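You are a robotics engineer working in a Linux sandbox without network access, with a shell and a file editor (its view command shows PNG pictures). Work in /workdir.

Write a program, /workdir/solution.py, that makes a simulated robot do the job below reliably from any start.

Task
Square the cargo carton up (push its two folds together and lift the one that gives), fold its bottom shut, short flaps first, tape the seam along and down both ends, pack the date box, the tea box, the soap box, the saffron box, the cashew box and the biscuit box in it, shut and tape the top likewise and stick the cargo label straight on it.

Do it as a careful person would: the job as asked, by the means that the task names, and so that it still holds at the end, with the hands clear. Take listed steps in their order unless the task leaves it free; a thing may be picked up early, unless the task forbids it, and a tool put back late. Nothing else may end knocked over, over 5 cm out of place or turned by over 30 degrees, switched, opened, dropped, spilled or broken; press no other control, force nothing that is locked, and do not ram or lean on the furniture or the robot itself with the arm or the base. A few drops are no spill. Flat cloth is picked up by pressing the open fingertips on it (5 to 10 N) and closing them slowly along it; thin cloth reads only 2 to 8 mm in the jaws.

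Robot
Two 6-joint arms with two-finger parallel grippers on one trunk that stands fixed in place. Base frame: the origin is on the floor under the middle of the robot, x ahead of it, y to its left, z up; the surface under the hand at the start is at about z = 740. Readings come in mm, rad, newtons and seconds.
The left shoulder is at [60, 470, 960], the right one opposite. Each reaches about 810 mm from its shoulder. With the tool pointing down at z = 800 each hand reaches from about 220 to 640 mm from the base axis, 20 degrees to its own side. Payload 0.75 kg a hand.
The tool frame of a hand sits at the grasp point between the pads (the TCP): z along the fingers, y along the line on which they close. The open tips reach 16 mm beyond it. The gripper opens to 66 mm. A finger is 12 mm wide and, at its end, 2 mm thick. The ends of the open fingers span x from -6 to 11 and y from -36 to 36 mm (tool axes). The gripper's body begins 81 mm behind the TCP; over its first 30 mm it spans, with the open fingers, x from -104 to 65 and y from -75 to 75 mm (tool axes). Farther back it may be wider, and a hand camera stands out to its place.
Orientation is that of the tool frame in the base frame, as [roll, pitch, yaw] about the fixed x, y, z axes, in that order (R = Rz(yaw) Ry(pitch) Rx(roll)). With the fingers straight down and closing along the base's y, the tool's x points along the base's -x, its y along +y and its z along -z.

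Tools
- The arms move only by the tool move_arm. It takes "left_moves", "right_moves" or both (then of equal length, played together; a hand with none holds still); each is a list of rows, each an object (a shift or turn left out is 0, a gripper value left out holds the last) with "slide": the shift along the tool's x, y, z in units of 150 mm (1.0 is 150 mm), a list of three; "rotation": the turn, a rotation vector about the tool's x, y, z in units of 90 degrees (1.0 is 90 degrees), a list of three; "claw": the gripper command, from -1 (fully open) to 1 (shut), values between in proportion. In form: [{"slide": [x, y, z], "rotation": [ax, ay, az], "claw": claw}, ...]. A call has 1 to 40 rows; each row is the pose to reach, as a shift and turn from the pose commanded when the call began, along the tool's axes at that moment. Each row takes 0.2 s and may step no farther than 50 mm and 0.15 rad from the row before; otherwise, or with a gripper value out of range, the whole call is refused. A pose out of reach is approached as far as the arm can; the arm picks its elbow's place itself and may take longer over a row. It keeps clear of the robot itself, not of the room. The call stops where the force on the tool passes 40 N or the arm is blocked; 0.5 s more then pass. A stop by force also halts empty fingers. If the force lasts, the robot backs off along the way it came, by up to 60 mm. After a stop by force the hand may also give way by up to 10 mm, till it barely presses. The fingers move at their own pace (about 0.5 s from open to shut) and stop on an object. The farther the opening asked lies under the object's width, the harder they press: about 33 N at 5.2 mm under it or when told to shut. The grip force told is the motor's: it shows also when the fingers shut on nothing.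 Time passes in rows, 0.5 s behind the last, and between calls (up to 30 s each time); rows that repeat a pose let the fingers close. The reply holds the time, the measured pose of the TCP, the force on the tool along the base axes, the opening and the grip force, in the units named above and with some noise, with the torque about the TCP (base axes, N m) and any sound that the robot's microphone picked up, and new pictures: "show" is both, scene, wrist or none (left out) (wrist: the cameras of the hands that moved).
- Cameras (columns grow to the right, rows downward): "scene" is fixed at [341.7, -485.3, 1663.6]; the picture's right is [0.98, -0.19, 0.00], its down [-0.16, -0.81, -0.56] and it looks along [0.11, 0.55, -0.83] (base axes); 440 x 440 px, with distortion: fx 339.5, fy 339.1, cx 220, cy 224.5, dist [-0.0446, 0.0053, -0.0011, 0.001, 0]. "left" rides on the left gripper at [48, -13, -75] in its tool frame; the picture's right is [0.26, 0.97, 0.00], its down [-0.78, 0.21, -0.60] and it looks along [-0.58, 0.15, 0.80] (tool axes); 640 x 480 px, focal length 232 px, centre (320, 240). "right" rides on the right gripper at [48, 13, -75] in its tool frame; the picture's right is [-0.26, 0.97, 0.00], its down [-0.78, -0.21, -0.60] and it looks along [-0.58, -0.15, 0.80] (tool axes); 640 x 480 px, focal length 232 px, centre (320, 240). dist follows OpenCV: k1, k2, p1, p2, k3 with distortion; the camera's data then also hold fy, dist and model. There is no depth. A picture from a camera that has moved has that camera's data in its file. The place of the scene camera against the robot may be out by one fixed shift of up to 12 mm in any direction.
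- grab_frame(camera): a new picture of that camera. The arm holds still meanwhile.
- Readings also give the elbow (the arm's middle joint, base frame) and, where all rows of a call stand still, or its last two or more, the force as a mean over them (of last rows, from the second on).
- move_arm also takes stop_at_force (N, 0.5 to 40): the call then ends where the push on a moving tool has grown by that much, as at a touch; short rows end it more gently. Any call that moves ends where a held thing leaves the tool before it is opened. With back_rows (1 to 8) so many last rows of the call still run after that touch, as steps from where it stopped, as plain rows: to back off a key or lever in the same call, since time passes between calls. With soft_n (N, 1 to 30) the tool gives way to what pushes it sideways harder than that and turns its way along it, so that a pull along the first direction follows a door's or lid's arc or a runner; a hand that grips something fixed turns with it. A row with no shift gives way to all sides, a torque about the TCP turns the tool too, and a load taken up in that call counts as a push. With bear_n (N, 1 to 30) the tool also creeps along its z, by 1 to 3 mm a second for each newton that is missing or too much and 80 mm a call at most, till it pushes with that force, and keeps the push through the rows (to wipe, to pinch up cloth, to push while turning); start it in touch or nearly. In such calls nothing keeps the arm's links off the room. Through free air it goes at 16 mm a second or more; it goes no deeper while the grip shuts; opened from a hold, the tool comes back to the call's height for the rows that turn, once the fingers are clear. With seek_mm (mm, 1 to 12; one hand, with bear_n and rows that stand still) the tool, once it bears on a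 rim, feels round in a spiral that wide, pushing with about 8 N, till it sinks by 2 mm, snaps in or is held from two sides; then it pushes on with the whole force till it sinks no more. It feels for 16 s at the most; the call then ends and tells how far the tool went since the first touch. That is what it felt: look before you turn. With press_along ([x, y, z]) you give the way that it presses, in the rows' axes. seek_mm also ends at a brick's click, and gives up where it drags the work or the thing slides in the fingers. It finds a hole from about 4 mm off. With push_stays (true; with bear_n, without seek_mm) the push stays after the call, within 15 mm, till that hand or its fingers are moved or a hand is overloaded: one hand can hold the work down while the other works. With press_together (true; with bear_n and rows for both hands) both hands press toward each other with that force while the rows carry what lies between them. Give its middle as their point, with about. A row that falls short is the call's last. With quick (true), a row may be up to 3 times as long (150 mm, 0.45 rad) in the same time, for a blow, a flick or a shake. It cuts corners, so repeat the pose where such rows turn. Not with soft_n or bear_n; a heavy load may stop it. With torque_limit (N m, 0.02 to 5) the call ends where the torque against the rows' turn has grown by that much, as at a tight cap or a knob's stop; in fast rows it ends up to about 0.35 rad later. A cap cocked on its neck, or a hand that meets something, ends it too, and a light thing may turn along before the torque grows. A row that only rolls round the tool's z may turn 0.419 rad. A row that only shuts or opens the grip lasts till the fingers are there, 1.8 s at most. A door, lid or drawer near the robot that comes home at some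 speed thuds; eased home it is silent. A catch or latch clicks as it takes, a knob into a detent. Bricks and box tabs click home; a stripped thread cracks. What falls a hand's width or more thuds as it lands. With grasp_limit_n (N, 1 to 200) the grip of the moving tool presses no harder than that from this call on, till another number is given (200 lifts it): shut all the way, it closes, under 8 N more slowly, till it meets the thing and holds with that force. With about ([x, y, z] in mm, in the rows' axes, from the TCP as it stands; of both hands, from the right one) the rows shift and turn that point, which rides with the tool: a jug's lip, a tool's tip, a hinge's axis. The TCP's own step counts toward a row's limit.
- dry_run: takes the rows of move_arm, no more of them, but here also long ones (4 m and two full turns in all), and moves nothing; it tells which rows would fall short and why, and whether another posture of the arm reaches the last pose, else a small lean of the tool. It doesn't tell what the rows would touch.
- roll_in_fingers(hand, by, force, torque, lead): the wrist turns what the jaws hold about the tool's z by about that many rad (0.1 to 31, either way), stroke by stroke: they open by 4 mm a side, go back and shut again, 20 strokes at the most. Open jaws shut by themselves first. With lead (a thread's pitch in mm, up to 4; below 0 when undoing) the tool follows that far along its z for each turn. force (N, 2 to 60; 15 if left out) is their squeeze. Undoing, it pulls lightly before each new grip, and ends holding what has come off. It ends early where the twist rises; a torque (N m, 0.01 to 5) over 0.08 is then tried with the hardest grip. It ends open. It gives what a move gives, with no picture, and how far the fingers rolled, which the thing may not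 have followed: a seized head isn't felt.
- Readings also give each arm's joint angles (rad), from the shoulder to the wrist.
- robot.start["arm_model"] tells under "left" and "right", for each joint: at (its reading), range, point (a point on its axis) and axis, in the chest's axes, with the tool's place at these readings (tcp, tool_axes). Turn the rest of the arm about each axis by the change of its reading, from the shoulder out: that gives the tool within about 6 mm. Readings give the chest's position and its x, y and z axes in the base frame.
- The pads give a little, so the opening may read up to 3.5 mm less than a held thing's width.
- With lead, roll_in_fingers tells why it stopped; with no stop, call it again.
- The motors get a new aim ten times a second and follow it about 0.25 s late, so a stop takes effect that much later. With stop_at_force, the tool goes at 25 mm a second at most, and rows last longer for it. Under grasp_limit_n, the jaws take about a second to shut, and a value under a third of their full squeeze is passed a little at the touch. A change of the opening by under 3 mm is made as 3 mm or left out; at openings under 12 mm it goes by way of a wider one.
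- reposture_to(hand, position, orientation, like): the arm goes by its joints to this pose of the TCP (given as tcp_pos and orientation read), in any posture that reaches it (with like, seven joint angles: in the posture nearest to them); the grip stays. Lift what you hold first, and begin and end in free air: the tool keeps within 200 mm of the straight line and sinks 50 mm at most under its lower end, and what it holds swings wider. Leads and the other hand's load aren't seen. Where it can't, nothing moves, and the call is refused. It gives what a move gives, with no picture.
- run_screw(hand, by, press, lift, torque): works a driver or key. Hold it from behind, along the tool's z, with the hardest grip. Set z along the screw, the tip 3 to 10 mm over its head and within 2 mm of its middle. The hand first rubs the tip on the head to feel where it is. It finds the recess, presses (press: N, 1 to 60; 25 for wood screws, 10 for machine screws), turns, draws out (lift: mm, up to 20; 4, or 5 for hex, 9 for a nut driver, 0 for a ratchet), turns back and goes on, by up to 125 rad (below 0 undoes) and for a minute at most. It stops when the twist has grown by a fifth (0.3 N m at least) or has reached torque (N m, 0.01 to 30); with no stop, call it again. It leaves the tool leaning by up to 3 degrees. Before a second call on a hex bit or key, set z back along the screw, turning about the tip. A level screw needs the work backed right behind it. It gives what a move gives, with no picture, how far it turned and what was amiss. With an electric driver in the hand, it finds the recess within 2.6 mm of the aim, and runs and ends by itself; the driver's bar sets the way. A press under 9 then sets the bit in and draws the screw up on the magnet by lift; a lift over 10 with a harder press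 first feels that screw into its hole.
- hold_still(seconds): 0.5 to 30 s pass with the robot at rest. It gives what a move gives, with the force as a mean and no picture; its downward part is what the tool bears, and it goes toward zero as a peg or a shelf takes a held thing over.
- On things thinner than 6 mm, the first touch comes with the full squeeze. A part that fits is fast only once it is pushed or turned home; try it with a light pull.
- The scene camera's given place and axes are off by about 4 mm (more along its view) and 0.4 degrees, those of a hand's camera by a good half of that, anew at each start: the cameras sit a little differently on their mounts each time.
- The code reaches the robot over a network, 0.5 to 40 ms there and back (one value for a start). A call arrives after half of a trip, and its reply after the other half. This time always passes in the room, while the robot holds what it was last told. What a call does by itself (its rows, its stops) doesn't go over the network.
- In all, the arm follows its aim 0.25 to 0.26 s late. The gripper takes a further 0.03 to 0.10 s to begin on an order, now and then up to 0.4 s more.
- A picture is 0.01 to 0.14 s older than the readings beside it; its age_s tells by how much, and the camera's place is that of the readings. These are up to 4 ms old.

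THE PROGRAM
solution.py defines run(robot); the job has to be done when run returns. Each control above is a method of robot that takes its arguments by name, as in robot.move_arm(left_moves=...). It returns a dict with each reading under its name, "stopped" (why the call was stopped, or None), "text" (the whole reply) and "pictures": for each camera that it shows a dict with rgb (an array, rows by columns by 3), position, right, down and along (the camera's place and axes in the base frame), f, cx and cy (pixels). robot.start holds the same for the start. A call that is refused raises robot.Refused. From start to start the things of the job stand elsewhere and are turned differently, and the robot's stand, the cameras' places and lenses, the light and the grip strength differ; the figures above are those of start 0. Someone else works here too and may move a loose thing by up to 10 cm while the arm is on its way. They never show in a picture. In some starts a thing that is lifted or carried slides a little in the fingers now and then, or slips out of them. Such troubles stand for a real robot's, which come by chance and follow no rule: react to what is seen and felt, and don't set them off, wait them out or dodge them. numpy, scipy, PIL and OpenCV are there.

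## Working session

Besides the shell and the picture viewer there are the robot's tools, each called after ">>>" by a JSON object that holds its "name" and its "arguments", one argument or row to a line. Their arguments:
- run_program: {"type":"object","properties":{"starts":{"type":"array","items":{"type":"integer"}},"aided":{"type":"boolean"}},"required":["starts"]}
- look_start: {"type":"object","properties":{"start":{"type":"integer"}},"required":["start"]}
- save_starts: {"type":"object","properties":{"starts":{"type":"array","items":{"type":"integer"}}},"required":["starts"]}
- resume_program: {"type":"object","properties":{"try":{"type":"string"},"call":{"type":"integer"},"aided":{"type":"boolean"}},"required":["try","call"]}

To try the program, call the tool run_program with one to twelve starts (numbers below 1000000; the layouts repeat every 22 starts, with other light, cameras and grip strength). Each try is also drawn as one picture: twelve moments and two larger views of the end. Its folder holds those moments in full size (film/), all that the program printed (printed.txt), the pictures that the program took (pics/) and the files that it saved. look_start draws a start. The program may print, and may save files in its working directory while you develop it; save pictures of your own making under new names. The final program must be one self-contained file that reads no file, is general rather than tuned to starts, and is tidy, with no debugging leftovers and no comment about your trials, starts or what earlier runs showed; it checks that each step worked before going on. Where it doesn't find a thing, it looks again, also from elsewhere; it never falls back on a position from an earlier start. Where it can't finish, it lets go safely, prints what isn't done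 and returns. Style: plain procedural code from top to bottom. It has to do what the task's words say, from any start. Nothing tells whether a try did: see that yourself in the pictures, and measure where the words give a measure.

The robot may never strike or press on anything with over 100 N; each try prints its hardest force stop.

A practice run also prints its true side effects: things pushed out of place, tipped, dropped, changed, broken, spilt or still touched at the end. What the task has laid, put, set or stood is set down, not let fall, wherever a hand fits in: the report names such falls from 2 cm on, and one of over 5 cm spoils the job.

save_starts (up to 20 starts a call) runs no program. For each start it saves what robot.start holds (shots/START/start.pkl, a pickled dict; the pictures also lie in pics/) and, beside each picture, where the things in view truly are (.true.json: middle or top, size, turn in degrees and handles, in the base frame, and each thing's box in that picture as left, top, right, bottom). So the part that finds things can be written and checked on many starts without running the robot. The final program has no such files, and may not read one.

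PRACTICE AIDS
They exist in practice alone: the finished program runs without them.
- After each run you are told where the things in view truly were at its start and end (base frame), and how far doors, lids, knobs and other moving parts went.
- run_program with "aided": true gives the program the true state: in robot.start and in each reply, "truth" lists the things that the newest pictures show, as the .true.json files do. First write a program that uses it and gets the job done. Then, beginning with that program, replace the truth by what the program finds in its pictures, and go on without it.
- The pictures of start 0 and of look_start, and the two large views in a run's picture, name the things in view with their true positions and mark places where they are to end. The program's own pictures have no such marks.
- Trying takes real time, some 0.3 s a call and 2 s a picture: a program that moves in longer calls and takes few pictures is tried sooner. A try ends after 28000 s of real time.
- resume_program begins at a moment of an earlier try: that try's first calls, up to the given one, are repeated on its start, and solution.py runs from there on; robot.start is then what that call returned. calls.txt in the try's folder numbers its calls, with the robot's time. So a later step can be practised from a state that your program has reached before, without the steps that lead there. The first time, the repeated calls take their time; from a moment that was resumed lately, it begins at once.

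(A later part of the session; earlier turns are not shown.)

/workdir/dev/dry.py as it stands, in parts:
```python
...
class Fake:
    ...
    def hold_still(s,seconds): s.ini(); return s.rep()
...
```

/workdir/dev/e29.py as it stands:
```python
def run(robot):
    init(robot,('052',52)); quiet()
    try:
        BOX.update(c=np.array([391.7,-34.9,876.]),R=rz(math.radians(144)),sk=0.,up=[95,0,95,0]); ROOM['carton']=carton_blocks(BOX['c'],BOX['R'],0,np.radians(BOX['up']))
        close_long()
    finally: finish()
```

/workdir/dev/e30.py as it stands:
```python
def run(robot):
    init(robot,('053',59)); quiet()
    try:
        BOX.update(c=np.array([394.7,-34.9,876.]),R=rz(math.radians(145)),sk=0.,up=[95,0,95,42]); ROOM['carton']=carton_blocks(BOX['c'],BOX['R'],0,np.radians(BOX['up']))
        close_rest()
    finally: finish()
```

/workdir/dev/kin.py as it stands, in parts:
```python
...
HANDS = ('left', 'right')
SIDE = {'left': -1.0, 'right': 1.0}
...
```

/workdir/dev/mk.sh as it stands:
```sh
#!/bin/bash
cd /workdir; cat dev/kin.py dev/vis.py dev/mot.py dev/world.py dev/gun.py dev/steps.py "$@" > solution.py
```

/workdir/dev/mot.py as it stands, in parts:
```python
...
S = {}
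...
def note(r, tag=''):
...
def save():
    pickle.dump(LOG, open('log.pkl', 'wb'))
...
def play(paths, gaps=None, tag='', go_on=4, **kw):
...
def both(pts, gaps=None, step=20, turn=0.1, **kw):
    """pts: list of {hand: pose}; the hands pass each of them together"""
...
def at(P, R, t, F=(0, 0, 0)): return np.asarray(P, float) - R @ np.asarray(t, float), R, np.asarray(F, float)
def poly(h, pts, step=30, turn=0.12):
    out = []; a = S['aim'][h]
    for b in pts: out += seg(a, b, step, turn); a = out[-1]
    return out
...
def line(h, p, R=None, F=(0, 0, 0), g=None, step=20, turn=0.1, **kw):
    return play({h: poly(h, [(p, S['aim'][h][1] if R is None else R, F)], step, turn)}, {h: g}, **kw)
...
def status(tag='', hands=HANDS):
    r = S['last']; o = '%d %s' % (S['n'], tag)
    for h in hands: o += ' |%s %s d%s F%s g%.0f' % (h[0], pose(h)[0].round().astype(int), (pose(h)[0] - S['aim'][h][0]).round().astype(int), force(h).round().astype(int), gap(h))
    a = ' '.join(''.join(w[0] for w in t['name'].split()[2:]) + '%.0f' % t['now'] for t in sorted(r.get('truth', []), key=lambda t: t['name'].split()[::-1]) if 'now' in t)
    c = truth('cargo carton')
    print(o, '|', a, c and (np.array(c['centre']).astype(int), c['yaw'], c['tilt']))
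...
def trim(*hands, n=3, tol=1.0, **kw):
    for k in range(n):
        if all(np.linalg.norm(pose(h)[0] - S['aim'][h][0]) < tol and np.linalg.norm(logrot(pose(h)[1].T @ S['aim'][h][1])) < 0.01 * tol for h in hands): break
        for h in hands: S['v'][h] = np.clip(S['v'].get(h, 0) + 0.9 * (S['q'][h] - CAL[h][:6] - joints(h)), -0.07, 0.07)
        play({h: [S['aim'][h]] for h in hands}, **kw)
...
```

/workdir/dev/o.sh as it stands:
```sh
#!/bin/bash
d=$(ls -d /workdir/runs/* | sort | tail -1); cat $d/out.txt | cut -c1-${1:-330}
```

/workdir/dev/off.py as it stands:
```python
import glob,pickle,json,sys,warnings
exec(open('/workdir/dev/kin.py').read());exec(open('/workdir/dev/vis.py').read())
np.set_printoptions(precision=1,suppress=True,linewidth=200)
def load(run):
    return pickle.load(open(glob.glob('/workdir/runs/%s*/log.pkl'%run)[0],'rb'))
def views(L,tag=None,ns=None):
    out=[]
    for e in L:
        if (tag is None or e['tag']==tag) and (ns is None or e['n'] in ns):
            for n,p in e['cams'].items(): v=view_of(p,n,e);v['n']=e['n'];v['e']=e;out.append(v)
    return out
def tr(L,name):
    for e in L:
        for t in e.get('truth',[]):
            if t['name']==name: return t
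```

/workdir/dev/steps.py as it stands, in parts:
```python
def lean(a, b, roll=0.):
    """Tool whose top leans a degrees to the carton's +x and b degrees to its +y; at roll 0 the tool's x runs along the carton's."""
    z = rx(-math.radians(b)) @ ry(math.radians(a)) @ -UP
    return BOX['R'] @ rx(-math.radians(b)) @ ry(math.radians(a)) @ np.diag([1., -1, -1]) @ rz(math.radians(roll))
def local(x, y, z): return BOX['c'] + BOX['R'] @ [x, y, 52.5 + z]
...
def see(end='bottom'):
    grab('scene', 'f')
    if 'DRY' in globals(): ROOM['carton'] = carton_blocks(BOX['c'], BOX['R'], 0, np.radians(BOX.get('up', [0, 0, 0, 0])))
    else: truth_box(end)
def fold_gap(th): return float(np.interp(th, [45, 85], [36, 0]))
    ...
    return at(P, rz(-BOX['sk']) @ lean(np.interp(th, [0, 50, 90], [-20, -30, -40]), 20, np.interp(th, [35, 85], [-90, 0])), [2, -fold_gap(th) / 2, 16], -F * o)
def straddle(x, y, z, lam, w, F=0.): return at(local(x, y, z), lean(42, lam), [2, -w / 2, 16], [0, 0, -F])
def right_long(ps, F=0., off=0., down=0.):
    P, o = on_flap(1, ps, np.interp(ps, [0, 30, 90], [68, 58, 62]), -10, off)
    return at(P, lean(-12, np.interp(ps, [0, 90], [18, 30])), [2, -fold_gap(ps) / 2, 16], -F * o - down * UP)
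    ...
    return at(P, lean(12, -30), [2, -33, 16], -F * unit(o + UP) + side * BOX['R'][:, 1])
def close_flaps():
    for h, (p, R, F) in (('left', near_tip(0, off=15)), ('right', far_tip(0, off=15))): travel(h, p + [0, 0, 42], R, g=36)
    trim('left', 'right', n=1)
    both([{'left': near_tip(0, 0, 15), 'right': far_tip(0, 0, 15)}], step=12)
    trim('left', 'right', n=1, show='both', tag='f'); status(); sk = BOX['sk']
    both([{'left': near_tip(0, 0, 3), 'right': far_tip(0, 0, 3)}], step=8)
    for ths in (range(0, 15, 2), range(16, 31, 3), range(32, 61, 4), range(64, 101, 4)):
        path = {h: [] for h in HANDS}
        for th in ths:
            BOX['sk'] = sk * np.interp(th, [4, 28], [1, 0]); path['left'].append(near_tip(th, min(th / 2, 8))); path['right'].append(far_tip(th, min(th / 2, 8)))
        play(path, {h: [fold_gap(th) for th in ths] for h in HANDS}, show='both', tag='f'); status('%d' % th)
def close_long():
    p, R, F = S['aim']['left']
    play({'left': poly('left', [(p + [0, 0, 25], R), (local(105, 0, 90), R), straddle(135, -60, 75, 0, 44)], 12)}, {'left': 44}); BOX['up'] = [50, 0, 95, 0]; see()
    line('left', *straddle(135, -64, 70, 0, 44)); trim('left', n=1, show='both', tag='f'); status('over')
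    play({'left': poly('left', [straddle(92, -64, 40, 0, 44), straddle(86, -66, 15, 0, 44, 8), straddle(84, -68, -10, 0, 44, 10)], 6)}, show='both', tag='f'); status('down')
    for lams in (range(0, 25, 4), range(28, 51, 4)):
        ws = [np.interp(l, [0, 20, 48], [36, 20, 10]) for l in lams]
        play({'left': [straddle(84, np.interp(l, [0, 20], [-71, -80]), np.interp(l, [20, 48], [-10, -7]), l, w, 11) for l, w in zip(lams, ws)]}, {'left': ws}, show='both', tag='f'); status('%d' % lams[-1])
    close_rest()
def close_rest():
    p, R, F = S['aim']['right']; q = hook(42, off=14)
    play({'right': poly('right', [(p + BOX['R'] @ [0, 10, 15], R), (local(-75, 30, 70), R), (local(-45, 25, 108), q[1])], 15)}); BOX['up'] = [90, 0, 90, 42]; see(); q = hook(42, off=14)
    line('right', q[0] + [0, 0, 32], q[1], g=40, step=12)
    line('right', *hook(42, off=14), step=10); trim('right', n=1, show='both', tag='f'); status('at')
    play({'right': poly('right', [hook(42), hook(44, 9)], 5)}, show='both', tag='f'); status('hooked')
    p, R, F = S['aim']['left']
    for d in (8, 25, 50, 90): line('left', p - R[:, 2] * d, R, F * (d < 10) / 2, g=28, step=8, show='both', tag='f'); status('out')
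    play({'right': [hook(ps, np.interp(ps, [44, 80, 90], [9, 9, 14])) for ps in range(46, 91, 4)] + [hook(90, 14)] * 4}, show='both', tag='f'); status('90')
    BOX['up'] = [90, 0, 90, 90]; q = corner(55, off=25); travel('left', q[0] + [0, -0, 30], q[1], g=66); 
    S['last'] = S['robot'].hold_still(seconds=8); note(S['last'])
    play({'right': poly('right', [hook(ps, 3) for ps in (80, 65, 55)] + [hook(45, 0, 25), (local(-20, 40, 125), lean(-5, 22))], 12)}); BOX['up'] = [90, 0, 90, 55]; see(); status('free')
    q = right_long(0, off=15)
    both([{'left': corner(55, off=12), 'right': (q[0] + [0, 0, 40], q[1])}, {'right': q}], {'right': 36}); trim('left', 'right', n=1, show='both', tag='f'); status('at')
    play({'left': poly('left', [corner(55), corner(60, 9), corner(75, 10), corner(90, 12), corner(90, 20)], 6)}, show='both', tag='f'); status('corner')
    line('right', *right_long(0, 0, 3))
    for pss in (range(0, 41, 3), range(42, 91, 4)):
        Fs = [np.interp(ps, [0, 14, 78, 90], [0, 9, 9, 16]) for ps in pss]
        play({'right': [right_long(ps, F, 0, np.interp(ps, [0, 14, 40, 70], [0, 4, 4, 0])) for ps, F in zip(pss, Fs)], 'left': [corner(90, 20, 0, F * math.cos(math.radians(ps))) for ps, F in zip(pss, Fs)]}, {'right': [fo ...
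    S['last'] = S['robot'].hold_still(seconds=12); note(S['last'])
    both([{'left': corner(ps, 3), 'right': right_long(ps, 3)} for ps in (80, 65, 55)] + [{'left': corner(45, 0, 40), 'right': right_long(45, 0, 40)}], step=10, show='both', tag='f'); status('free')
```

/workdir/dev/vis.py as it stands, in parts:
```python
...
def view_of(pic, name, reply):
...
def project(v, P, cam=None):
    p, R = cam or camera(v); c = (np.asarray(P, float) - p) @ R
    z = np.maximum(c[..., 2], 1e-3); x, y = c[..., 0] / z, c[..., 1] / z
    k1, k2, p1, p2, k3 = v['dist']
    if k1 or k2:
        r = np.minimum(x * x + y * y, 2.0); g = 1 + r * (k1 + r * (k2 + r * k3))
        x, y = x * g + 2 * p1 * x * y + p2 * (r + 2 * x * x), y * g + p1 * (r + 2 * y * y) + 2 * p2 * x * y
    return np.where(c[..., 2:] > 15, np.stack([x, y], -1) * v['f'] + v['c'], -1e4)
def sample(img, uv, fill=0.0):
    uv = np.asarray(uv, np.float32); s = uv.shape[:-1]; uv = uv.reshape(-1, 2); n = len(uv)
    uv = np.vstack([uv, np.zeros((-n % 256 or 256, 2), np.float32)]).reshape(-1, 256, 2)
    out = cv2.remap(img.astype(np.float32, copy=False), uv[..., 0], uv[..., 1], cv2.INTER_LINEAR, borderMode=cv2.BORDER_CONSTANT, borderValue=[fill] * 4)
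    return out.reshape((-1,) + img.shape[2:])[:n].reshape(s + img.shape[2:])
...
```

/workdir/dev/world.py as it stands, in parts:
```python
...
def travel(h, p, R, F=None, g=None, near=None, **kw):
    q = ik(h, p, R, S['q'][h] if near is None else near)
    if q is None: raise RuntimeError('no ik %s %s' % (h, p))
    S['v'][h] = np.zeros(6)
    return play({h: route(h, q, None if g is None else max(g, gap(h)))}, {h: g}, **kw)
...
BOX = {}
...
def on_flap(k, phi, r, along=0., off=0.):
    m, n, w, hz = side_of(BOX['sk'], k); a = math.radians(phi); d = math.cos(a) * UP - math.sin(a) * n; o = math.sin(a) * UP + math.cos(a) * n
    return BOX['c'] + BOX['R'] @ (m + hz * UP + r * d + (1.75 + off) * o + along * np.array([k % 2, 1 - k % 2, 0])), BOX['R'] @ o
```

```bash
cd /workdir/dev; python3 - <<'E'
s=open('steps.py').read()
i=s.index('def right_long'); j=s.index('def close_flaps')
s=s[:i]+'''def long_tip(h, ps, F=0., off=0.):
    s = SIDE[h]; P, o = on_flap(1 if s > 0 else 3, ps, np.interp(ps, [0, 30, 90], [68, 60, 60]), -12 * s, off)
    return at(P, lean(-12 * s, s * np.interp(ps, [0, 90], [20, 32])), [2, -s * fold_gap(ps) / 2, 16], -F * o)
def wait(t):
    S['last'] = S['robot'].hold_still(seconds=t); note(S['last'])
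'''+s[j:]
i=s.index("def close_rest")
s=s[:i]+'''def close_rest():
    play({'left': [straddle(84, -80, -7 + (l - 48) / 2, l, 8, 11) for l in (52, 56, 60, 60)]}, {'left': 8}, show='both', tag='f'); status('60')
    wait(20); status('held')
    play({'left': [straddle(84, -80, -3, l, 10, 6) for l in (56, 52, 48, 44, 40, 36, 32, 30)]}, {'left': 10}, show='both', tag='f'); status('30')
    p, R, F = S['aim']['left']
    for d in (12, 50, 100): line('left', p - R[:, 2] * d, R, g=30, step=10, show='both', tag='f'); status('out')
    p, R, F = S['aim']['right']
    play({'right': poly('right', [(p + BOX['R'] @ [0, 10, 15], R), (local(-75, 30, 70), R), (local(-45, 55, 118), lean(-12, 20))], 15)}); BOX['up'] = [83, 0, 83, 28]; see(); status('free')
    k3 = 28; q = {'left': long_tip('left', k3, off=15), 'right': long_tip('right', 0, off=15)}
    for h in HANDS: travel(h, q[h][0] + [0, 0, 42], q[h][1], g=36)
    both([q], step=12); trim('left', 'right', n=1, show='both', tag='f'); status('at')
    both([{'left': long_tip('left', k3, off=2), 'right': long_tip('right', 0, off=2)}], step=8)
    for pss in (range(0, 16, 3), range(18, 31, 3), range(33, 46, 3), range(48, 91, 4)):
        Fs = [np.interp(ps, [0, 14, 78, 90], [0, 9, 9, 16]) for ps in pss]
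        play({h: [long_tip(h, max(ps, k3 + ps / 4) if h == 'left' else ps, F) for ps, F in zip(pss, Fs)] for h in HANDS}, {h: [fold_gap(ps) for ps in pss] for h in HANDS}, show='both', tag='f'); status('%d' % pss[-1])
    wait(15)
    both([{h: long_tip(h, ps, 3) for h in HANDS} for ps in (85, 70, 55)] + [{h: long_tip(h, 45, 0, 40) for h in HANDS}], step=10, show='both', tag='f'); status('free')
'''
open('steps.py','w').write(s)
E
./mk.sh dev/e30.py; python3 dry.py 18 -v 2>&1 | grep -v '^[0-9]' | cut -c1-200
```

```text
  dry 60 l 4 [ 73  29 100 -68  69  56] q4 64 far 434 arms 143 body 7 carton
  dry 62 l 8 [ 66  17 106 -56  48  62] q4 48 far 432 arms 142 body 13 carton
  dry 63 l 3 [ 67  15 106 -55  49  62] q4 48 far 409 arms 151 body 22 carton
  dry 64 l 4 [ 71  11 107 -53  53  60] q4 50 far 408 arms 165 body 34 carton
  dry 65 l 6 [ 76   6 107 -49  60  59] q4 55 far 405 arms 195 body 68 carton
  dry 66 r 14 [43 16 74 14 71 71] q4 71 far 564 arms 127 body 2 carton
  dry 68 l 29 [42 34 44 27 84 14] q4 53 far 584 arms 74 body 95 carton
  dry 69 r 4 [45  8 84 14 69 73] q4 68 far 514 arms 76 body 102 carton
  dry 70 l 4 [42 33 55 28 75 11] q4 75 far 576 arms 90 body 62 carton
  dry 70 r 4 [45  8 91 15 62 71] q4 62 far 481 arms 90 body 63 carton
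  dry 71 l 2 [43 33 55 27 74 11] q4 74 far 562 arms 70 body 53 carton
  dry 71 r 2 [45 11 88 15 62 71] q4 62 far 475 arms 70 body 59 carton
  dry 72 l 6 [46 34 56 29 73 11] q4 73 far 562 arms 38 body 41 carton
  dry 72 r 6 [46 14 86 16 59 71] q4 59 far 482 arms 38 body 50 carton
  dry 73 l 5 [46 34 57 29 73 11] q4 73 far 560 arms 30 body 38 carton
  dry 73 r 5 [46 15 86 16 56 70] q4 56 far 482 arms 30 body 36 carton
  dry 74 l 5 [46 34 58 30 71 11] q4 71 far 559 arms 25 body 30 carton
  dry 74 r 5 [46 17 86 17 53 68] q4 53 far 481 arms 25 body 22 carton
  dry 75 l 11 [43 36 68 37 62  3] q4 62 far 555 arms 25 body -16 carton
  dry 75 r 11 [45 19 98 25 39 58] q4 39 far 478 arms 25 body -26 carton
  dry 77 l 15 [41 32 54 30 77 10] q4 63 far 565 arms 38 body -14 carton
  dry 77 r 15 [45 10 90 17 56 69] q4 39 far 474 arms 38 body -25 carton
```

>>> {"name": "resume_program", "arguments": {
  "try": "053_start18",
  "call": 59,
  "aided": true
}}

```text
start 18: the program ran to its end; ended at 185 s after 19 calls; force stops 2, the hardest at 44 N; side effects: parcel back bottom is still touched; parcel front bottom is still touched; picture: runs/057_start18/film.png
truly, at the start (base frame, mm): cargo carton middle [383.0, 102.0, 742.0], turned -86.0 degrees; date box middle [331.0, 334.0, 758.0], turned 96.0 degrees; cargo carton inside top [339.0, 99.0, 828.0], turned -86.0 degrees; tea box middle [611.0, 442.0, 760.0], turned 66.0 degrees; soap box middle [308.0, 450.0, 755.0], turned -153.0 degrees; saffron box middle [509.0, 342.0, 751.0], turned -74.0 degrees; cashew box middle [619.0, 307.0, 759.0], turned 99.0 degrees; biscuit box middle [452.0, 475.0, 757.0], turned -20.0 degrees; cargo label middle [292.0, -286.0, 815.0], turned -101.0 degrees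; cargo carton back bottom flap middle [300.0, -74.0, 752.0], turned to 0.0 degrees (shut 90.0, open 0.0); cargo carton back wall middle [394.0, -68.0, 752.0], turned to 178.0 degrees (shut 90.0, open 0.0); cargo carton front bottom flap middle [289.0, 96.0, 742.0], turned to 0.0 degrees (shut 90.0, open 0.0); cargo carton left bottom flap middle [291.0, 131.0, 749.0], turned to 0.0 degrees (shut 90.0, open 0.0); cargo carton left wall middle [381.0, 137.0, 749.0], turned to 2.0 degrees (shut 90.0, open 0.0); cargo carton back top flap middle [488.0, -62.0, 752.0], turned to 0.0 degrees (shut 90.0, open 0.0); cargo carton front top flap middle [477.0, 108.0, 742.0], turned to 0.0 degrees (shut 90.0, open 0.0)
truly, at the end (base frame, mm): cargo carton middle [384.0, -79.0, 876.0], turned -32.0 degrees; date box middle [331.0, 334.0, 758.0], turned 96.0 degrees; cargo carton inside top [429.0, -5.0, 920.0], turned -32.0 degrees; tea box middle [611.0, 442.0, 760.0], turned 66.0 degrees; soap box middle [308.0, 450.0, 755.0], turned -153.0 degrees; saffron box middle [509.0, 342.0, 751.0], turned -74.0 degrees; cashew box middle [619.0, 307.0, 759.0], turned 99.0 degrees; biscuit box middle [452.0, 475.0, 757.0], turned -20.0 degrees; cargo label middle [290.0, -285.0, 815.0], turned -99.0 degrees; cargo carton front bottom flap middle [378.0, -87.0, 969.0], turned to -14.7 degrees (shut 90.0, open 0.0); cargo carton back bottom flap middle [473.0, 54.0, 966.0], turned to 18.8 degrees (shut 90.0, open 0.0); cargo carton right bottom flap middle [500.0, -46.0, 923.0], turned to 88.5 degrees (shut 90.0, open 0.0); cargo carton left bottom flap middle [363.0, 34.0, 933.0], turned to 76.1 degrees (shut 90.0, open 0.0); cargo carton back wall middle [480.0, 65.0, 875.0],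 turned to 92.3 degrees (shut 90.0, open 0.0); cargo carton right wall middle [536.0, -71.0, 876.0], turned to 87.7 degrees (shut 90.0, open 0.0); cargo carton front top flap middle [383.0, -80.0, 783.0], turned to -0.1 degrees (shut 90.0, open 0.0)
truly, parts that move: cargo carton back bottom flap turns from 90 (shut) to 0 (open) degrees: 0 at the start, 0 to 49 on the way, 18.8 at the end; cargo carton back wall turns from 90 (shut) to 0 (open) degrees: 178 at the start, 91.3 to 178 on the way, 92.3 at the end; cargo carton front bottom flap turns from 90 (shut) to 0 (open) degrees: 0 at the start, -14.8 to 2.8 on the way, -14.7 at the end; cargo carton left bottom flap turns from 90 (shut) to 0 (open) degrees: 0 at the start, 0 to 108.6 on the way, 76.1 at the end; cargo carton left wall turns from 90 (shut) to 0 (open) degrees: 2 at the start, 2 to 88.7 on the way, 87.7 at the end; cargo carton back top flap turns from 90 (shut) to 0 (open) degrees: 0 at the start, 0 to 6 on the way, 6 at the end; cargo carton front top flap turns from 90 (shut) to 0 (open) degrees: 0 at the start, -7.5 to 0 on the way, -0.1 at the end; cargo carton right bottom flap turns from 90 (shut) to 0 (open) degrees: 108.6 at the start, 88 to 116.2 on the way, 88.5 at the end
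```

```bash
cd /workdir/dev; ./o.sh 260
```

```text
60 60 |l [356  77 937] d[-3  1  0] F[-5  8 18] g8 |r [461 -82 923] d[-5  4 -4] F[-1  0  4] g0 | bbf49 fbf-1 lbf102 rbf108 bw92 lw88 rw88 (array([ 345, -104,  876]), -34.0, 90)
61 held |l [356  76 937] d[-3  0  0] F[-3  5 16] g8 |r [461 -82 922] d[-5  3 -6] F[0 0 3] g0 | bbf49 fbf-1 lbf102 rbf110 bw92 lw88 rw88 (array([ 344, -105,  876]), -34.0, 90)
62 30 |l [363  81 935] d[ 0 -1 -5] F[ 4 -6  3] g8 |r [461 -82 922] d[-5  3 -6] F[-2  1  4] g0 | bbf37 fbf-1 lbf102 rbf109 bw92 lw88 rw88 (array([ 347, -106,  876]), -35.0, 90)
63 out |l [362  86 945] d[ 8  3 -2] F[ 4 -4  1] g30 |r [462 -82 922] d[-4  3 -5] F[-1  0  5] g0 | bbf35 fbf-1 lbf92 rbf109 bw92 lw88 rw88 (array([ 348, -111,  876]), -33.0, 90)
64 out |l [330  88 964] d[ 5  2 -7] F[ 4 -4 -3] g30 |r [460 -81 923] d[-6  4 -5] F[-1  0  6] g0 | bbf23 fbf-1 lbf81 rbf116 bw91 lw89 rw89 (array([ 341, -111,  883]), -27.0, 90)
65 out |l [290  91 999] d[ 3  1 -5] F[ 0 -4  0] g30 |r [461 -81 922] d[-5  4 -5] F[-2  1  5] g0 | bbf23 fbf-1 lbf78 rbf116 bw92 lw88 rw88 (array([ 341, -112,  883]), -26.0, 90)
carton [384.3 -37.  876. ] 151.0 2.5
67 free |l [289  91 999] d[ 2  1 -5] F[ 1 -4 -1] g30 |r [ 399 -104 1045] d[-1  2 -1] F[4 2 2] g0 | bbf23 fbf-1 lbf78 rbf115 bw92 lw88 rw88 (array([ 339, -111,  876]), -29.0, 90)
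71 at |l [ 407   22 1006] d[ 1 -1 -4] F[ 4 -5  1] g36 |r [ 352 -124 1017] d[0 0 2] F[0 0 1] g36 | bbf23 fbf-1 lbf78 rbf115 bw92 lw88 rw88 (array([ 339, -111,  876]), -29.0, 90)
73 15 |l [ 409   21 1006] d[11 13  5] F[ 3 13 10] g38 |r [ 367 -106 1011] d[ 1 -9  1] F[-10 -16   9] g38 | bbf22 fbf2 lbf78 rbf88 btf6 bw92 lw88 (array([ 345, -104,  876]), -29.0, 90)
74 30 |l [ 417   28 1005] d[20 23  6] F[ 3 17 10] g38 |r [ 376  -98 1003] d[  3 -12   2] F[-10 -18  13] g38 | bbf23 fbf3 lbf79 rbf88 ftf-8 bw92 lw88 (array([353, -97, 876]), -29.0, 90)
75 45 |l [ 426   34 1002] d[33 35  9] F[ 4 20 14] g39 |r [384 -91 993] d[  5 -16   1] F[ -8 -20  14] g38 | bbf25 fbf1 lbf79 rbf88 bw92 lw88 rw88 (array([362, -88, 875]), -29.0, 91)
76 f !! stopped in row 8 (right hand): the force on the tool passed its limit at 44 N (the readings are from after the stop); the commanded pose is now the measured one []
76 88 |l [ 449   51 1000] d[0 0 0] F[0 5 5] g19 |r [385 -98 973] d[0 0 0] F[-3 -7  4] g12 | bbf26 fbf-11 lbf80 rbf88 bw92 lw88 rw88 (array([375, -80, 876]), -31.0, 91)
78 f !! stopped in row 9 (left hand): the force on the tool passed its limit at 43 N (the readings are from after the stop); the commanded pose is now the measured one []
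78 free |l [ 462   57 1008] d[0 0 0] F[2 0 4] g15 |r [ 392 -100  970] d[0 0 0] F[-3 -3  1] g13 | bbf19 fbf-15 lbf76 rbf88 ftf-0 bw92 rw88 (array([384, -79, 876]), -32.0, 91)
```

```bash
cd /workdir/dev; python3 - <<'E'
s=open('steps.py').read()
s=s.replace("def straddle(x, y, z, lam, w, F=0.): return at(local(x, y, z), lean(42, lam), [2, -w / 2, 16], [0, 0, -F])",
"def straddle(x, y, z, lam, w, F=0., side=0.): return at(local(x, y, z), lean(42, lam, 180), [2, w / 2, 16], BOX['R'] @ [0, side, -F])")
i=s.index('def long_tip'); j=s.index('def wait')
s=s[:i]+'''def right_long(ps, F=0., off=0., side=0.):
    P, o = on_flap(1, ps, np.interp(ps, [0, 30, 90], [66, 60, 52]), 30, off)
    return at(P, lean(-8, np.interp(ps, [0, 90], [34, 30])), [2, 34, 16], -F * o + side * BOX['R'][:, 1])
def left_long(ps, F=0., off=0.):
    P, o = on_flap(3, ps, np.interp(ps, [0, 30, 90], [66, 62, 58]), 25, off)
    return at(P, lean(15, -32), [2, 0, 16], -F * o)
'''+s[j:]
i=s.index("def close_long")
s=s[:i]+'''def close_long():
    p, R, F = S['aim']['left']
    play({'left': poly('left', [(p + [0, 0, 25], R), (local(115, 0, 100), R)], 12)}, {'left': 44}); BOX['up'] = [50, 0, 95, 0]; see()
    travel('left', *straddle(140, -64, 75, 0, 44))
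    line('left', *straddle(135, -64, 70, 0, 44)); trim('left', n=1, show='both', tag='f'); status('over')
    play({'left': poly('left', [straddle(92, -64, 40, 0, 44), straddle(86, -66, 15, 0, 44, 8), straddle(84, -68, -10, 0, 44, 10)], 6)}, show='both', tag='f'); status('down')
    for lams in (range(0, 25, 4), range(28, 51, 4)):
        ws = [np.interp(l, [0, 20, 48], [36, 20, 10]) for l in lams]
        play({'left': [straddle(84, np.interp(l, [0, 20], [-71, -80]), np.interp(l, [20, 48], [-10, -7]), l, w, 11) for l, w in zip(lams, ws)]}, {'left': ws}, show='both', tag='f'); status('%d' % lams[-1])
    p, R, F = S['aim']['right']; q = right_long(0, off=15)
    play({'right': poly('right', [(p + BOX['R'] @ [0, 10, 15], R), (local(-75, 30, 70), R), (local(-45, 70, 125), lean(-12, 25)), (q[0] + [0, 0, 55], q[1])], 15)}); BOX['up'] = [90, 0, 90, 42]; see()
    line('right', *right_long(0, off=15), g=66, step=12); trim('right', n=1, show='both', tag='f'); status('at')
    line('right', *right_long(0, 0, 3))
    for pss in (range(0, 37, 3), range(39, 61, 3), range(63, 91, 3)):
        Fs = [np.interp(ps, [0, 14, 78, 90], [0, 9, 11, 22]) for ps in pss]; lams = [np.interp(ps, [36, 60], [48, 22]) for ps in pss]; ws = [np.interp(ps, [40, 70], [10, 16]) for ps in pss]
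        play({'right': [right_long(ps, F) for ps, F in zip(pss, Fs)], 'left': [straddle(84, -80, -7, l, w, np.interp(ps, [50, 80], [11, 3]), F * math.cos(math.radians(ps))) for ps, F, l, w in zip(pss, Fs, lams, ws)]}, {'left': ws}, show='both', tag='f'); status('%d' % pss[-1])
    close_rest()
def close_rest():
    p, R, F = S['aim']['left']
    for d in (12, 50, 100): line('left', p - R[:, 2] * d + BOX['R'] @ [0, -min(d / 4, 4), 0], R, g=34, step=10, show='both', tag='f'); status('out')
    BOX['up'] = [90, 90, 90, 22]; see(); travel('left', *left_long(22, off=20), g=0); trim('left', n=1); line('left', *left_long(22, off=3))
    for pss in (range(22, 55, 4), range(58, 91, 4)):
        Fs = [np.interp(ps, [22, 34, 78, 90], [0, 9, 10, 16]) for ps in pss]
        play({'left': [left_long(ps, F) for ps, F in zip(pss, Fs)], 'right': [right_long(90, 22, 0, -F * math.cos(math.radians(ps))) for ps, F in zip(pss, Fs)]}, show='both', tag='f'); status('%d' % pss[-1])
    wait(15)
    both([{'left': left_long(ps, 3), 'right': right_long(ps, 3)} for ps in (85, 70, 55)] + [{'left': left_long(45, 0, 40), 'right': right_long(45, 0, 40)}], step=10, show='both', tag='f'); status('free')
'''
open('steps.py','w').write(s)
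E
./mk.sh dev/e29.py; python3 dry.py 18 -v 2>&1 | grep -v '^[0-9]' | cut -c1-200
```

```text
  dry 53 l 12 [ 66   3 105 -26  32  52] q4 21 far 417 arms 132 body 12 carton
  dry 55 l 25 [  59   -7  117  -23   33 -135] q4 33 far 412 arms 185 body 83 carton
  dry 56 l 1 [  58   -6  117  -24   32 -135] q4 32 far 366 arms 220 body 84 carton
  dry 57 l 19 [  54   10  116  -35   20 -124] q4 20 far 387 arms 166 body -5 carton
  dry 58 l 7 [  64   15  110  -54   41 -116] q4 20 far 394 arms 169 body -20 carton
  dry 59 l 6 [  71   24  104  -65   60 -119] q4 45 far 418 arms 168 body 14 carton
  dry 60 r 21 [ 54 -11 113  10  43  78] q4 43 far 564 arms 144 body 4 carton
  dry 62 r 5 [ 54  -8 120  13  32  74] q4 32 far 376 arms 119 body 82 carton
  dry 63 r 1 [ 53  -8 120  14  32  74] q4 32 far 351 arms 120 body 79 carton
  dry 64 r 1 [ 53  -5 118  14  32  74] q4 32 far 361 arms 111 body 73 carton
  dry 65 l 13 [  73   24  104  -65   59 -119] q4 59 far 419 arms 79 body -6 carton
  dry 65 r 13 [ 53   4 111  13  32  75] q4 32 far 392 arms 79 body 32 carton
  dry 66 l 8 [  65   15  110  -53   39 -117] q4 39 far 416 arms 82 body -3 carton
  dry 66 r 8 [ 54   8 109  13  32  75] q4 32 far 399 arms 82 body 5 carton
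  dry 67 l 10 [  63   14  110  -53   40 -117] q4 39 far 396 arms 104 body 10 carton
  dry 67 r 10 [ 54  13 111  14  31  73] q4 31 far 399 arms 104 body -14 carton
  dry 68 l 2 [  64   12  110  -53   41 -117] q4 40 far 394 arms 111 body 23 carton
  dry 69 l 4 [  67    6  112  -50   45 -119] q4 42 far 391 arms 116 body 34 carton
  dry 70 l 5 [  72    0  113  -46   52 -122] q4 46 far 385 arms 132 body 67 carton
  dry 72 l 34 [36 26 70 39 68  0] q4 56 far 529 arms 133 body 67 carton
  dry 73 l 1 [38 26 70 38 66  1] q4 66 far 527 arms 117 body 52 carton
  dry 74 l 9 [44 29 73 39 61  2] q4 61 far 527 arms 69 body 2 carton
  dry 74 r 9 [ 54  13 110  14  30  73] q4 30 far 393 arms 69 body 35 carton
  dry 75 l 9 [43 32 78 39 56  0] q4 56 far 518 arms 67 body -23 carton
  dry 75 r 9 [ 54  13 111  14  31  73] q4 30 far 393 arms 67 body 35 carton
  dry 77 l 20 [38 26 69 38 68  2] q4 56 far 532 arms 57 body -22 carton
  dry 77 r 20 [ 53  -2 112  12  37  76] q4 30 far 401 arms 57 body 37 carton
```

```bash
cd /workdir/dev; sed -i 's/straddle(92, -64, 40, 0, 44), straddle(86, -66, 15, 0, 44, 8), straddle(84, -68/straddle(96, -64, 40, 0, 44), straddle(90, -66, 15, 0, 44, 8), straddle(88, -68/; s/straddle(84, /straddle(88, /g' steps.py; ./mk.sh dev/e29.py
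```

```text
(no output)
```

>>> {"name": "resume_program", "arguments": {
  "try": "052_start18",
  "call": 52,
  "aided": true
}}

```text
start 18: the program ran to its end; ended at 181 s after 28 calls; force stops 0; side effects: none; picture: runs/058_start18/film.png
truly, at the start (base frame, mm): cargo carton middle [383.0, 102.0, 742.0], turned -86.0 degrees; date box middle [331.0, 334.0, 758.0], turned 96.0 degrees; cargo carton inside top [339.0, 99.0, 828.0], turned -86.0 degrees; tea box middle [611.0, 442.0, 760.0], turned 66.0 degrees; soap box middle [308.0, 450.0, 755.0], turned -153.0 degrees; saffron box middle [509.0, 342.0, 751.0], turned -74.0 degrees; cashew box middle [619.0, 307.0, 759.0], turned 99.0 degrees; biscuit box middle [452.0, 475.0, 757.0], turned -20.0 degrees; cargo label middle [292.0, -286.0, 815.0], turned -101.0 degrees; cargo carton back bottom flap middle [300.0, -74.0, 752.0], turned to 0.0 degrees (shut 90.0, open 0.0); cargo carton back wall middle [394.0, -68.0, 752.0], turned to 178.0 degrees (shut 90.0, open 0.0); cargo carton front bottom flap middle [289.0, 96.0, 742.0], turned to 0.0 degrees (shut 90.0, open 0.0); cargo carton left bottom flap middle [291.0, 131.0, 749.0], turned to 0.0 degrees (shut 90.0, open 0.0); cargo carton left wall middle [381.0, 137.0, 749.0], turned to 2.0 degrees (shut 90.0, open 0.0); cargo carton back top flap middle [488.0, -62.0, 752.0], turned to 0.0 degrees (shut 90.0, open 0.0); cargo carton front top flap middle [477.0, 108.0, 742.0], turned to 0.0 degrees (shut 90.0, open 0.0)
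truly, at the end (base frame, mm): cargo carton middle [348.0, -108.0, 876.0], turned -34.0 degrees; date box middle [331.0, 334.0, 758.0], turned 96.0 degrees; tea box middle [611.0, 442.0, 760.0], turned 66.0 degrees; soap box middle [308.0, 450.0, 755.0], turned -153.0 degrees; saffron box middle [509.0, 342.0, 751.0], turned -74.0 degrees; cashew box middle [619.0, 307.0, 759.0], turned 99.0 degrees; biscuit box middle [452.0, 475.0, 757.0], turned -20.0 degrees; cargo label middle [290.0, -285.0, 815.0], turned -99.0 degrees; cargo carton back bottom flap middle [430.0, 4.0, 953.0], turned to 53.0 degrees (shut 90.0, open 0.0); cargo carton front bottom flap middle [367.0, -79.0, 953.0], turned to 53.1 degrees (shut 90.0, open 0.0); cargo carton back wall middle [449.0, 33.0, 876.0], turned to 91.9 degrees (shut 90.0, open 0.0); cargo carton left bottom flap middle [333.0, 5.0, 924.0], turned to 88.8 degrees (shut 90.0, open 0.0); cargo carton right bottom flap middle [465.0, -80.0, 924.0], turned to 88.8 degrees (shut 90.0, open 0.0); cargo carton left wall middle [298.0, 30.0, 876.0], turned to 88.1 degrees (shut 90.0, open 0.0); cargo carton right wall middle [500.0, -105.0, 876.0], turned to 88.1 degrees (shut 90.0, open 0.0); cargo carton front top flap middle [349.0, -107.0, 783.0], turned to 1.7 degrees (shut 90.0, open 0.0)
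truly, parts that move: cargo carton back bottom flap turns from 90 (shut) to 0 (open) degrees: 0 at the start, -1.4 to 90.3 on the way, 53 at the end; cargo carton back wall turns from 90 (shut) to 0 (open) degrees: 178 at the start, 91.1 to 178 on the way, 91.9 at the end; cargo carton front bottom flap turns from 90 (shut) to 0 (open) degrees: 0 at the start, -1.4 to 90.3 on the way, 53.1 at the end; cargo carton left bottom flap turns from 90 (shut) to 0 (open) degrees: 0 at the start, 0 to 118.5 on the way, 88.8 at the end; cargo carton left wall turns from 90 (shut) to 0 (open) degrees: 2 at the start, 2 to 88.9 on the way, 88.1 at the end; cargo carton back top flap turns from 90 (shut) to 0 (open) degrees: 0 at the start, 0 to 2.4 on the way, 2.3 at the end; cargo carton front top flap turns from 90 (shut) to 0 (open) degrees: 0 at the start, 0 to 5 on the way, 1.7 at the end; cargo carton right bottom flap turns from 90 (shut) to 0 (open) degrees: 106.5 at the start, 88.2 to 108.8 on the way, 88.8 at the end
```

```bash
cd /workdir/dev; ./o.sh 260
```

```text
carton [391.7 -34.9 876. ] -216.0 2.3
57 over |l [ 324  120 1010] d[ 1 -1  1] F[-2  3 -2] g44 |r [460 -81 923] d[-6  4 -4] F[-2  1  4] g0 | bbf-1 fbf-1 lbf62 rbf108 rtf-0 bw92 rw88 (array([ 338, -103,  876]), -36.0, 90)
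58 down |l [368  99 926] d[ 4  2 -3] F[ 1 -1  6] g44 |r [460 -81 923] d[-6  4 -4] F[-3  0  4] g0 | bbf-1 fbf-1 lbf112 rbf109 bw92 lw88 rw88 (array([ 338, -103,  876]), -36.0, 90)
59 24 |l [364  94 930] d[ 4  2 -3] F[-1  3 10] g17 |r [460 -82 923] d[-5  3 -5] F[-2  0  3] g0 | bbf8 fbf-1 lbf107 rbf109 bw91 lw89 rw89 (array([ 342, -104,  876]), -36.0, 90)
60 48 |l [358  85 935] d[3 0 3] F[-4  5 16] g9 |r [461 -82 922] d[-5  3 -5] F[-2  0  3] g0 | bbf37 fbf-1 lbf99 rbf109 bw92 lw88 rw88 (array([ 346, -104,  876]), -34.0, 90)
carton [396.5 -36.  876. ] 145.0 2.3
64 at |l [358  84 935] d[ 3 -2  3] F[-4  4 16] g9 |r [ 293 -135  987] d[ 0 -1  0] F[0 0 1] g66 | bbf38 fbf-1 lbf90 btf2 ltf-0 bw92 lw88 (array([ 344, -105,  876]), -35.0, 90)
66 36 |l [358  79 935] d[ 1 -5  3] F[ 0  8 18] g8 |r [324 -98 967] d[ 3 -4 -4] F[-3 -5  5] g66 | bbf38 fbf42 lbf90 rbf89 ltf-0 bw92 lw88 (array([ 348, -109,  876]), -34.0, 90)
67 60 |l [361  81 929] d[-1 -8 -5] F[ 4 -3  5] g13 |r [331 -87 944] d[ 2 -5 -8] F[-2 -4  6] g66 | bbf20 fbf71 lbf107 rbf88 ftf5 bw92 lw88 (array([ 346, -112,  876]), -34.0, 90)
68 90 |l [364  85 932] d[ 1 -5 -3] F[ 0 -2  4] g15 |r [335 -81 926] d[ 3 -3  1] F[ 1 -1 23] g66 | bbf20 fbf90 lbf102 rbf90 ftf3 bw92 lw88 (array([ 347, -109,  876]), -34.0, 90)
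69 out |l [367  94 941] d[11  0 -2] F[ 3 -3 -1] g34 |r [335 -81 926] d[ 3 -3  1] F[ 2 -1 25] g66 | bbf20 fbf90 lbf93 rbf90 ftf3 bw92 lw88 (array([ 347, -109,  876]), -34.0, 90)
70 out |l [336  99 965] d[ 7 -2 -4] F[ 2 -2 -1] g34 |r [335 -81 926] d[ 3 -3  1] F[ 1  0 25] g66 | bbf20 fbf90 lbf90 rbf90 ftf3 bw92 lw88 (array([ 347, -109,  876]), -34.0, 90)
71 out |l [300 105 999] d[ 6 -4 -4] F[ 2 -3 -2] g34 |r [335 -81 926] d[ 3 -3  1] F[ 0 -2 24] g66 | bbf20 fbf90 lbf90 rbf90 ftf3 bw92 lw88 (array([ 347, -109,  876]), -34.0, 90)
carton [398.3 -39.  876. ] 146.0 2.3
77 54 |l [405  13 975] d[ 0 -1 -2] F[4 0 7] g0 |r [335 -81 926] d[1 1 1] F[-1 -2 24] g66 | bbf57 fbf90 lbf90 rbf90 ftf2 ltf-0 bw92 lw88 (array([ 348, -109,  876]), -34.0, 90)
78 90 |l [398   6 941] d[-2  1 -1] F[-2  2 22] g0 |r [335 -82 926] d[1 1 1] F[ 0 -2 26] g66 | bbf90 fbf90 lbf90 ftf3 ltf-0 lw88 (array([ 347, -109,  876]), -34.0, 90)
80 free |l [424  42 993] d[ -1   0 -20] F[ 0  0 -2] g0 |r [ 312 -114  985] d[ 1  2 -7] F[2 3 0] g66 | bbf53 fbf53 lbf89 rbf89 ftf2 bw92 lw88 rw88 (array([ 348, -108,  876]), -34.0, 90)
```

```bash
cd /workdir/dev
cat e20.py e22.py; cat t3.py | head -40; python3 - <<'E'
import json,glob
for s in range(20):
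    T={}
    for f in glob.glob('/workdir/shots/%d/pics/*.true.json'%s):
        for t in json.load(open(f))['things']: T[t['name']]=t
    g=T.get('red tape gun'); l=T.get('cargo label'); c=T.get('cargo carton')
    print(s, g and (g['centre'],g['yaw'],g['handles']), l and (l['centre'],l['yaw']), c and (c['centre'],c['yaw']))
print(sorted(T))
E
```

```text
def run(robot):
    init(robot,('036',134)); quiet()
    try:
        BOX.update(c=np.array([395.5,38.5,876.]),up=[90,90,90,90]); from_truth(rz(2.7))
        H=np.array([533,-483,769.]); G=rz(math.radians(88)); R=G@tilted(0,30,0); p=H+G@[35,0,-2]
        travel('right',p-R[:,2]*90,R,g=44); line('right',p-R[:,2]*40); trim('right'); line('right',p,step=10); trim('right')
        grip('right',0,4)
        GUN.update(p=np.array([-160.4,-37.6,107.6]),R=ry(math.radians(-36))@np.diag([-1.,1,-1])); print(GUN['R'].round(2).tolist())
        GUN['R']=np.array([[-0.809,0,-0.588],[0,1,0],[0.588,0,-0.809]]); LOAD['right']=(np.array([-63.,3,37]),4.)
        line('right',p+[0,0,20],step=5); line('right',p+[0,0,180],step=12,show='both',tag='g'); gs()
        HELD['right']=np.array([np.r_[GUN['p']+GUN['R']@(np.array(x[:3])-[230.4,-35,0]),x[3]] for x in ((230,-35,0,28),(200,-10,0,35),(125,26,0,60),(40,0,0,20),(-50,0,0,20))])
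        c,B=BOX['c'],BOX['R']; az=math.degrees(math.atan2(B[1,0],B[0,0]))
        travel('right',*gun_pose(c+B@[-123.5-12-25,0,20],az,85)); trim('right',n=2,show='both',tag='g'); gs(); status()
        grab('left','g')
    finally: finish()
def run(robot):
    init(robot,('039',168)); quiet()
    try:
        BOX.update(c=np.array([396,40,876.]),up=[90,90,90,90],R=rz(math.radians(157)),sk=-0.036); ROOM['carton']=carton_blocks(BOX['c'],BOX['R'],0,np.radians(BOX['up'])); gun_balls()
        c,B=BOX['c'],BOX['R']; p,R,F=S['aim']['left']
        line('left',p+B@[10,0,15],R); line('left',p+B@[70,-60,70],R,show='scene',tag='g'); gst('left off')
        best=None
        for roll in range(-60,61,15):
            p,R=aim_cam('left',c+B@[170,-190,90],c+B@[110,0,40],roll); q=ik('left',p,R,S['q']['left'])
            if q is not None and abs(q[4])>0.3 and (best is None or abs(roll)<best[0]): best=(abs(roll),p,R)
        travel('left',*best[1:]); grab('left','g')
        gm((70,12,92,0,-6,4)); gm((108,12,95,0,-6,4)); gm((125,12,97,0,-3,4),(160,14,99,0,0,4)); gm((165,-5,99,0,0,4)); gm((165,-20,99,0,0,4)); gm((165,-35,99,0,0,4))
    finally: finish()
exec(open('/workdir/dev/off.py').read())
for f in ('mot','world','gun','steps'): exec(open('/workdir/dev/%s.py'%f).read())
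def wd(h,a): return np.linalg.norm(a[0]-a[1][:,2]*HAND-SHOULDER[h])
def show(h,a):
    q=ik(h,*a[:2]); return '%.0f%s'%(wd(h,a),'' if q is None else np.degrees(q[3:]).round().astype(int))
for c,t in (((385,-30),148),((375,-45),145),((385,-40),155),((385,-25),165)):
    BOX.update(c=np.array([*c,876.]),R=rz(math.radians(t)),sk=0.)
    print(c,t)
    print(' rs',[show('right',right_short(th,lam,66)) for th,lam in ((0,35),(40,30),(60,24),(80,18),(80,28),(97,18),(97,28),(97,48))])
    print(' ls',[show('left',left_short(th)) for th in (0,50,97)], [show('left',left_long(th)) for th in (45,90)],[show('right',right_long(th)) for th in (0,45,90)])
0 None ([360.0, -310.0, 815.0], -65.0) ([427.0, 107.0, 742.0], -73.0)
1 None ([371.0, -295.0, 815.0], -60.0) ([430.0, 120.0, 742.0], -99.0)
2 None ([302.0, -287.0, 815.0], -119.0) ([429.0, 113.0, 742.0], -90.0)
3 None ([270.0, -265.0, 815.0], -90.0) ([370.0, 135.0, 742.0], -90.0)
4 None ([320.0, -265.0, 815.0], -90.0) ([420.0, 135.0, 742.0], -90.0)
5 None ([411.0, -323.0, 815.0], -65.0) ([391.0, 111.0, 742.0], -79.0)
6 None ([270.0, -265.0, 815.0], -90.0) ([370.0, 135.0, 742.0], -90.0)
7 None ([270.0, -265.0, 815.0], -90.0) ([370.0, 135.0, 742.0], -90.0)
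8 None ([370.0, -265.0, 815.0], -90.0) ([470.0, 135.0, 742.0], -90.0)
9 None ([370.0, -265.0, 815.0], -90.0) ([470.0, 135.0, 742.0], -90.0)
10 None ([356.0, -259.0, 815.0], -108.0) ([464.0, 135.0, 742.0], -81.0)
11 None ([298.0, -289.0, 815.0], -71.0) ([311.0, 112.0, 742.0], -89.0)
12 None ([321.0, -319.0, 815.0], -60.0) ([376.0, 77.0, 742.0], -76.0)
13 None ([370.0, -265.0, 815.0], -90.0) ([470.0, 135.0, 742.0], -90.0)
14 None ([312.0, -309.0, 815.0], -67.0) ([513.0, 170.0, 742.0], -89.0)
15 None ([270.0, -265.0, 815.0], -90.0) ([370.0, 135.0, 742.0], -90.0)
16 None ([303.0, -315.0, 815.0], -76.0) ([379.0, 94.0, 742.0], -62.0)
17 None ([370.0, -265.0, 815.0], -90.0) ([470.0, 135.0, 742.0], -90.0)
18 None ([292.0, -286.0, 815.0], -101.0) ([383.0, 102.0, 742.0], -86.0)
19 None ([377.0, -334.0, 815.0], -95.0) ([431.0, 49.0, 742.0], -86.0)
['biscuit box', 'cargo carton', 'cargo carton back bottom flap', 'cargo carton back wall', 'cargo carton front bottom flap', 'cargo carton front top flap', 'cargo carton inside', 'cargo carton left bottom flap', 'cargo carton left top flap', 'cargo carton left wall', 'cargo label', 'cashew box', 'date box', 'saffron box', 'soap box', 'tea box']
```

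```bash
cd /workdir; cat > /tmp/t.py <<'E'
exec(open('/workdir/dev/off.py').read())
from PIL import Image, ImageDraw
ims=[]
for s in range(20):
    st=pickle.load(open('/workdir/shots/%d/start.pkl'%s,'rb')); out=None
    gx,gy=np.meshgrid(np.arange(950,150,-3.),np.arange(0,-900,-3.),indexing='ij'); P=np.stack([gx,gy,gx*0+765],-1)
    v=view_of(st['pictures']['scene'],'scene',st); im=Image.fromarray(sample(v['rgb'],project(v,P)).astype(np.uint8)); d=ImageDraw.Draw(im)
    for x in range(200,950,100): d.line([(0,(950-x)/3),(6,(950-x)/3)],fill=(255,255,0)); d.text((8,(950-x)/3-5),str(x),fill=(255,255,0))
    for y in range(200,900,200): d.text((y/3-10,255),str(-y),fill=(255,255,0))
    d.text((140,3),str(s),fill=(0,255,255)); ims.append(im)
w,h=ims[0].size; W=Image.new('RGB',(w*5,h*4))
for k,i in enumerate(ims): W.paste(i,(k%5*w,k//5*h))
W.save('/workdir/v.png')
E
python3 /tmp/t.py
```

```text
(no output)
```

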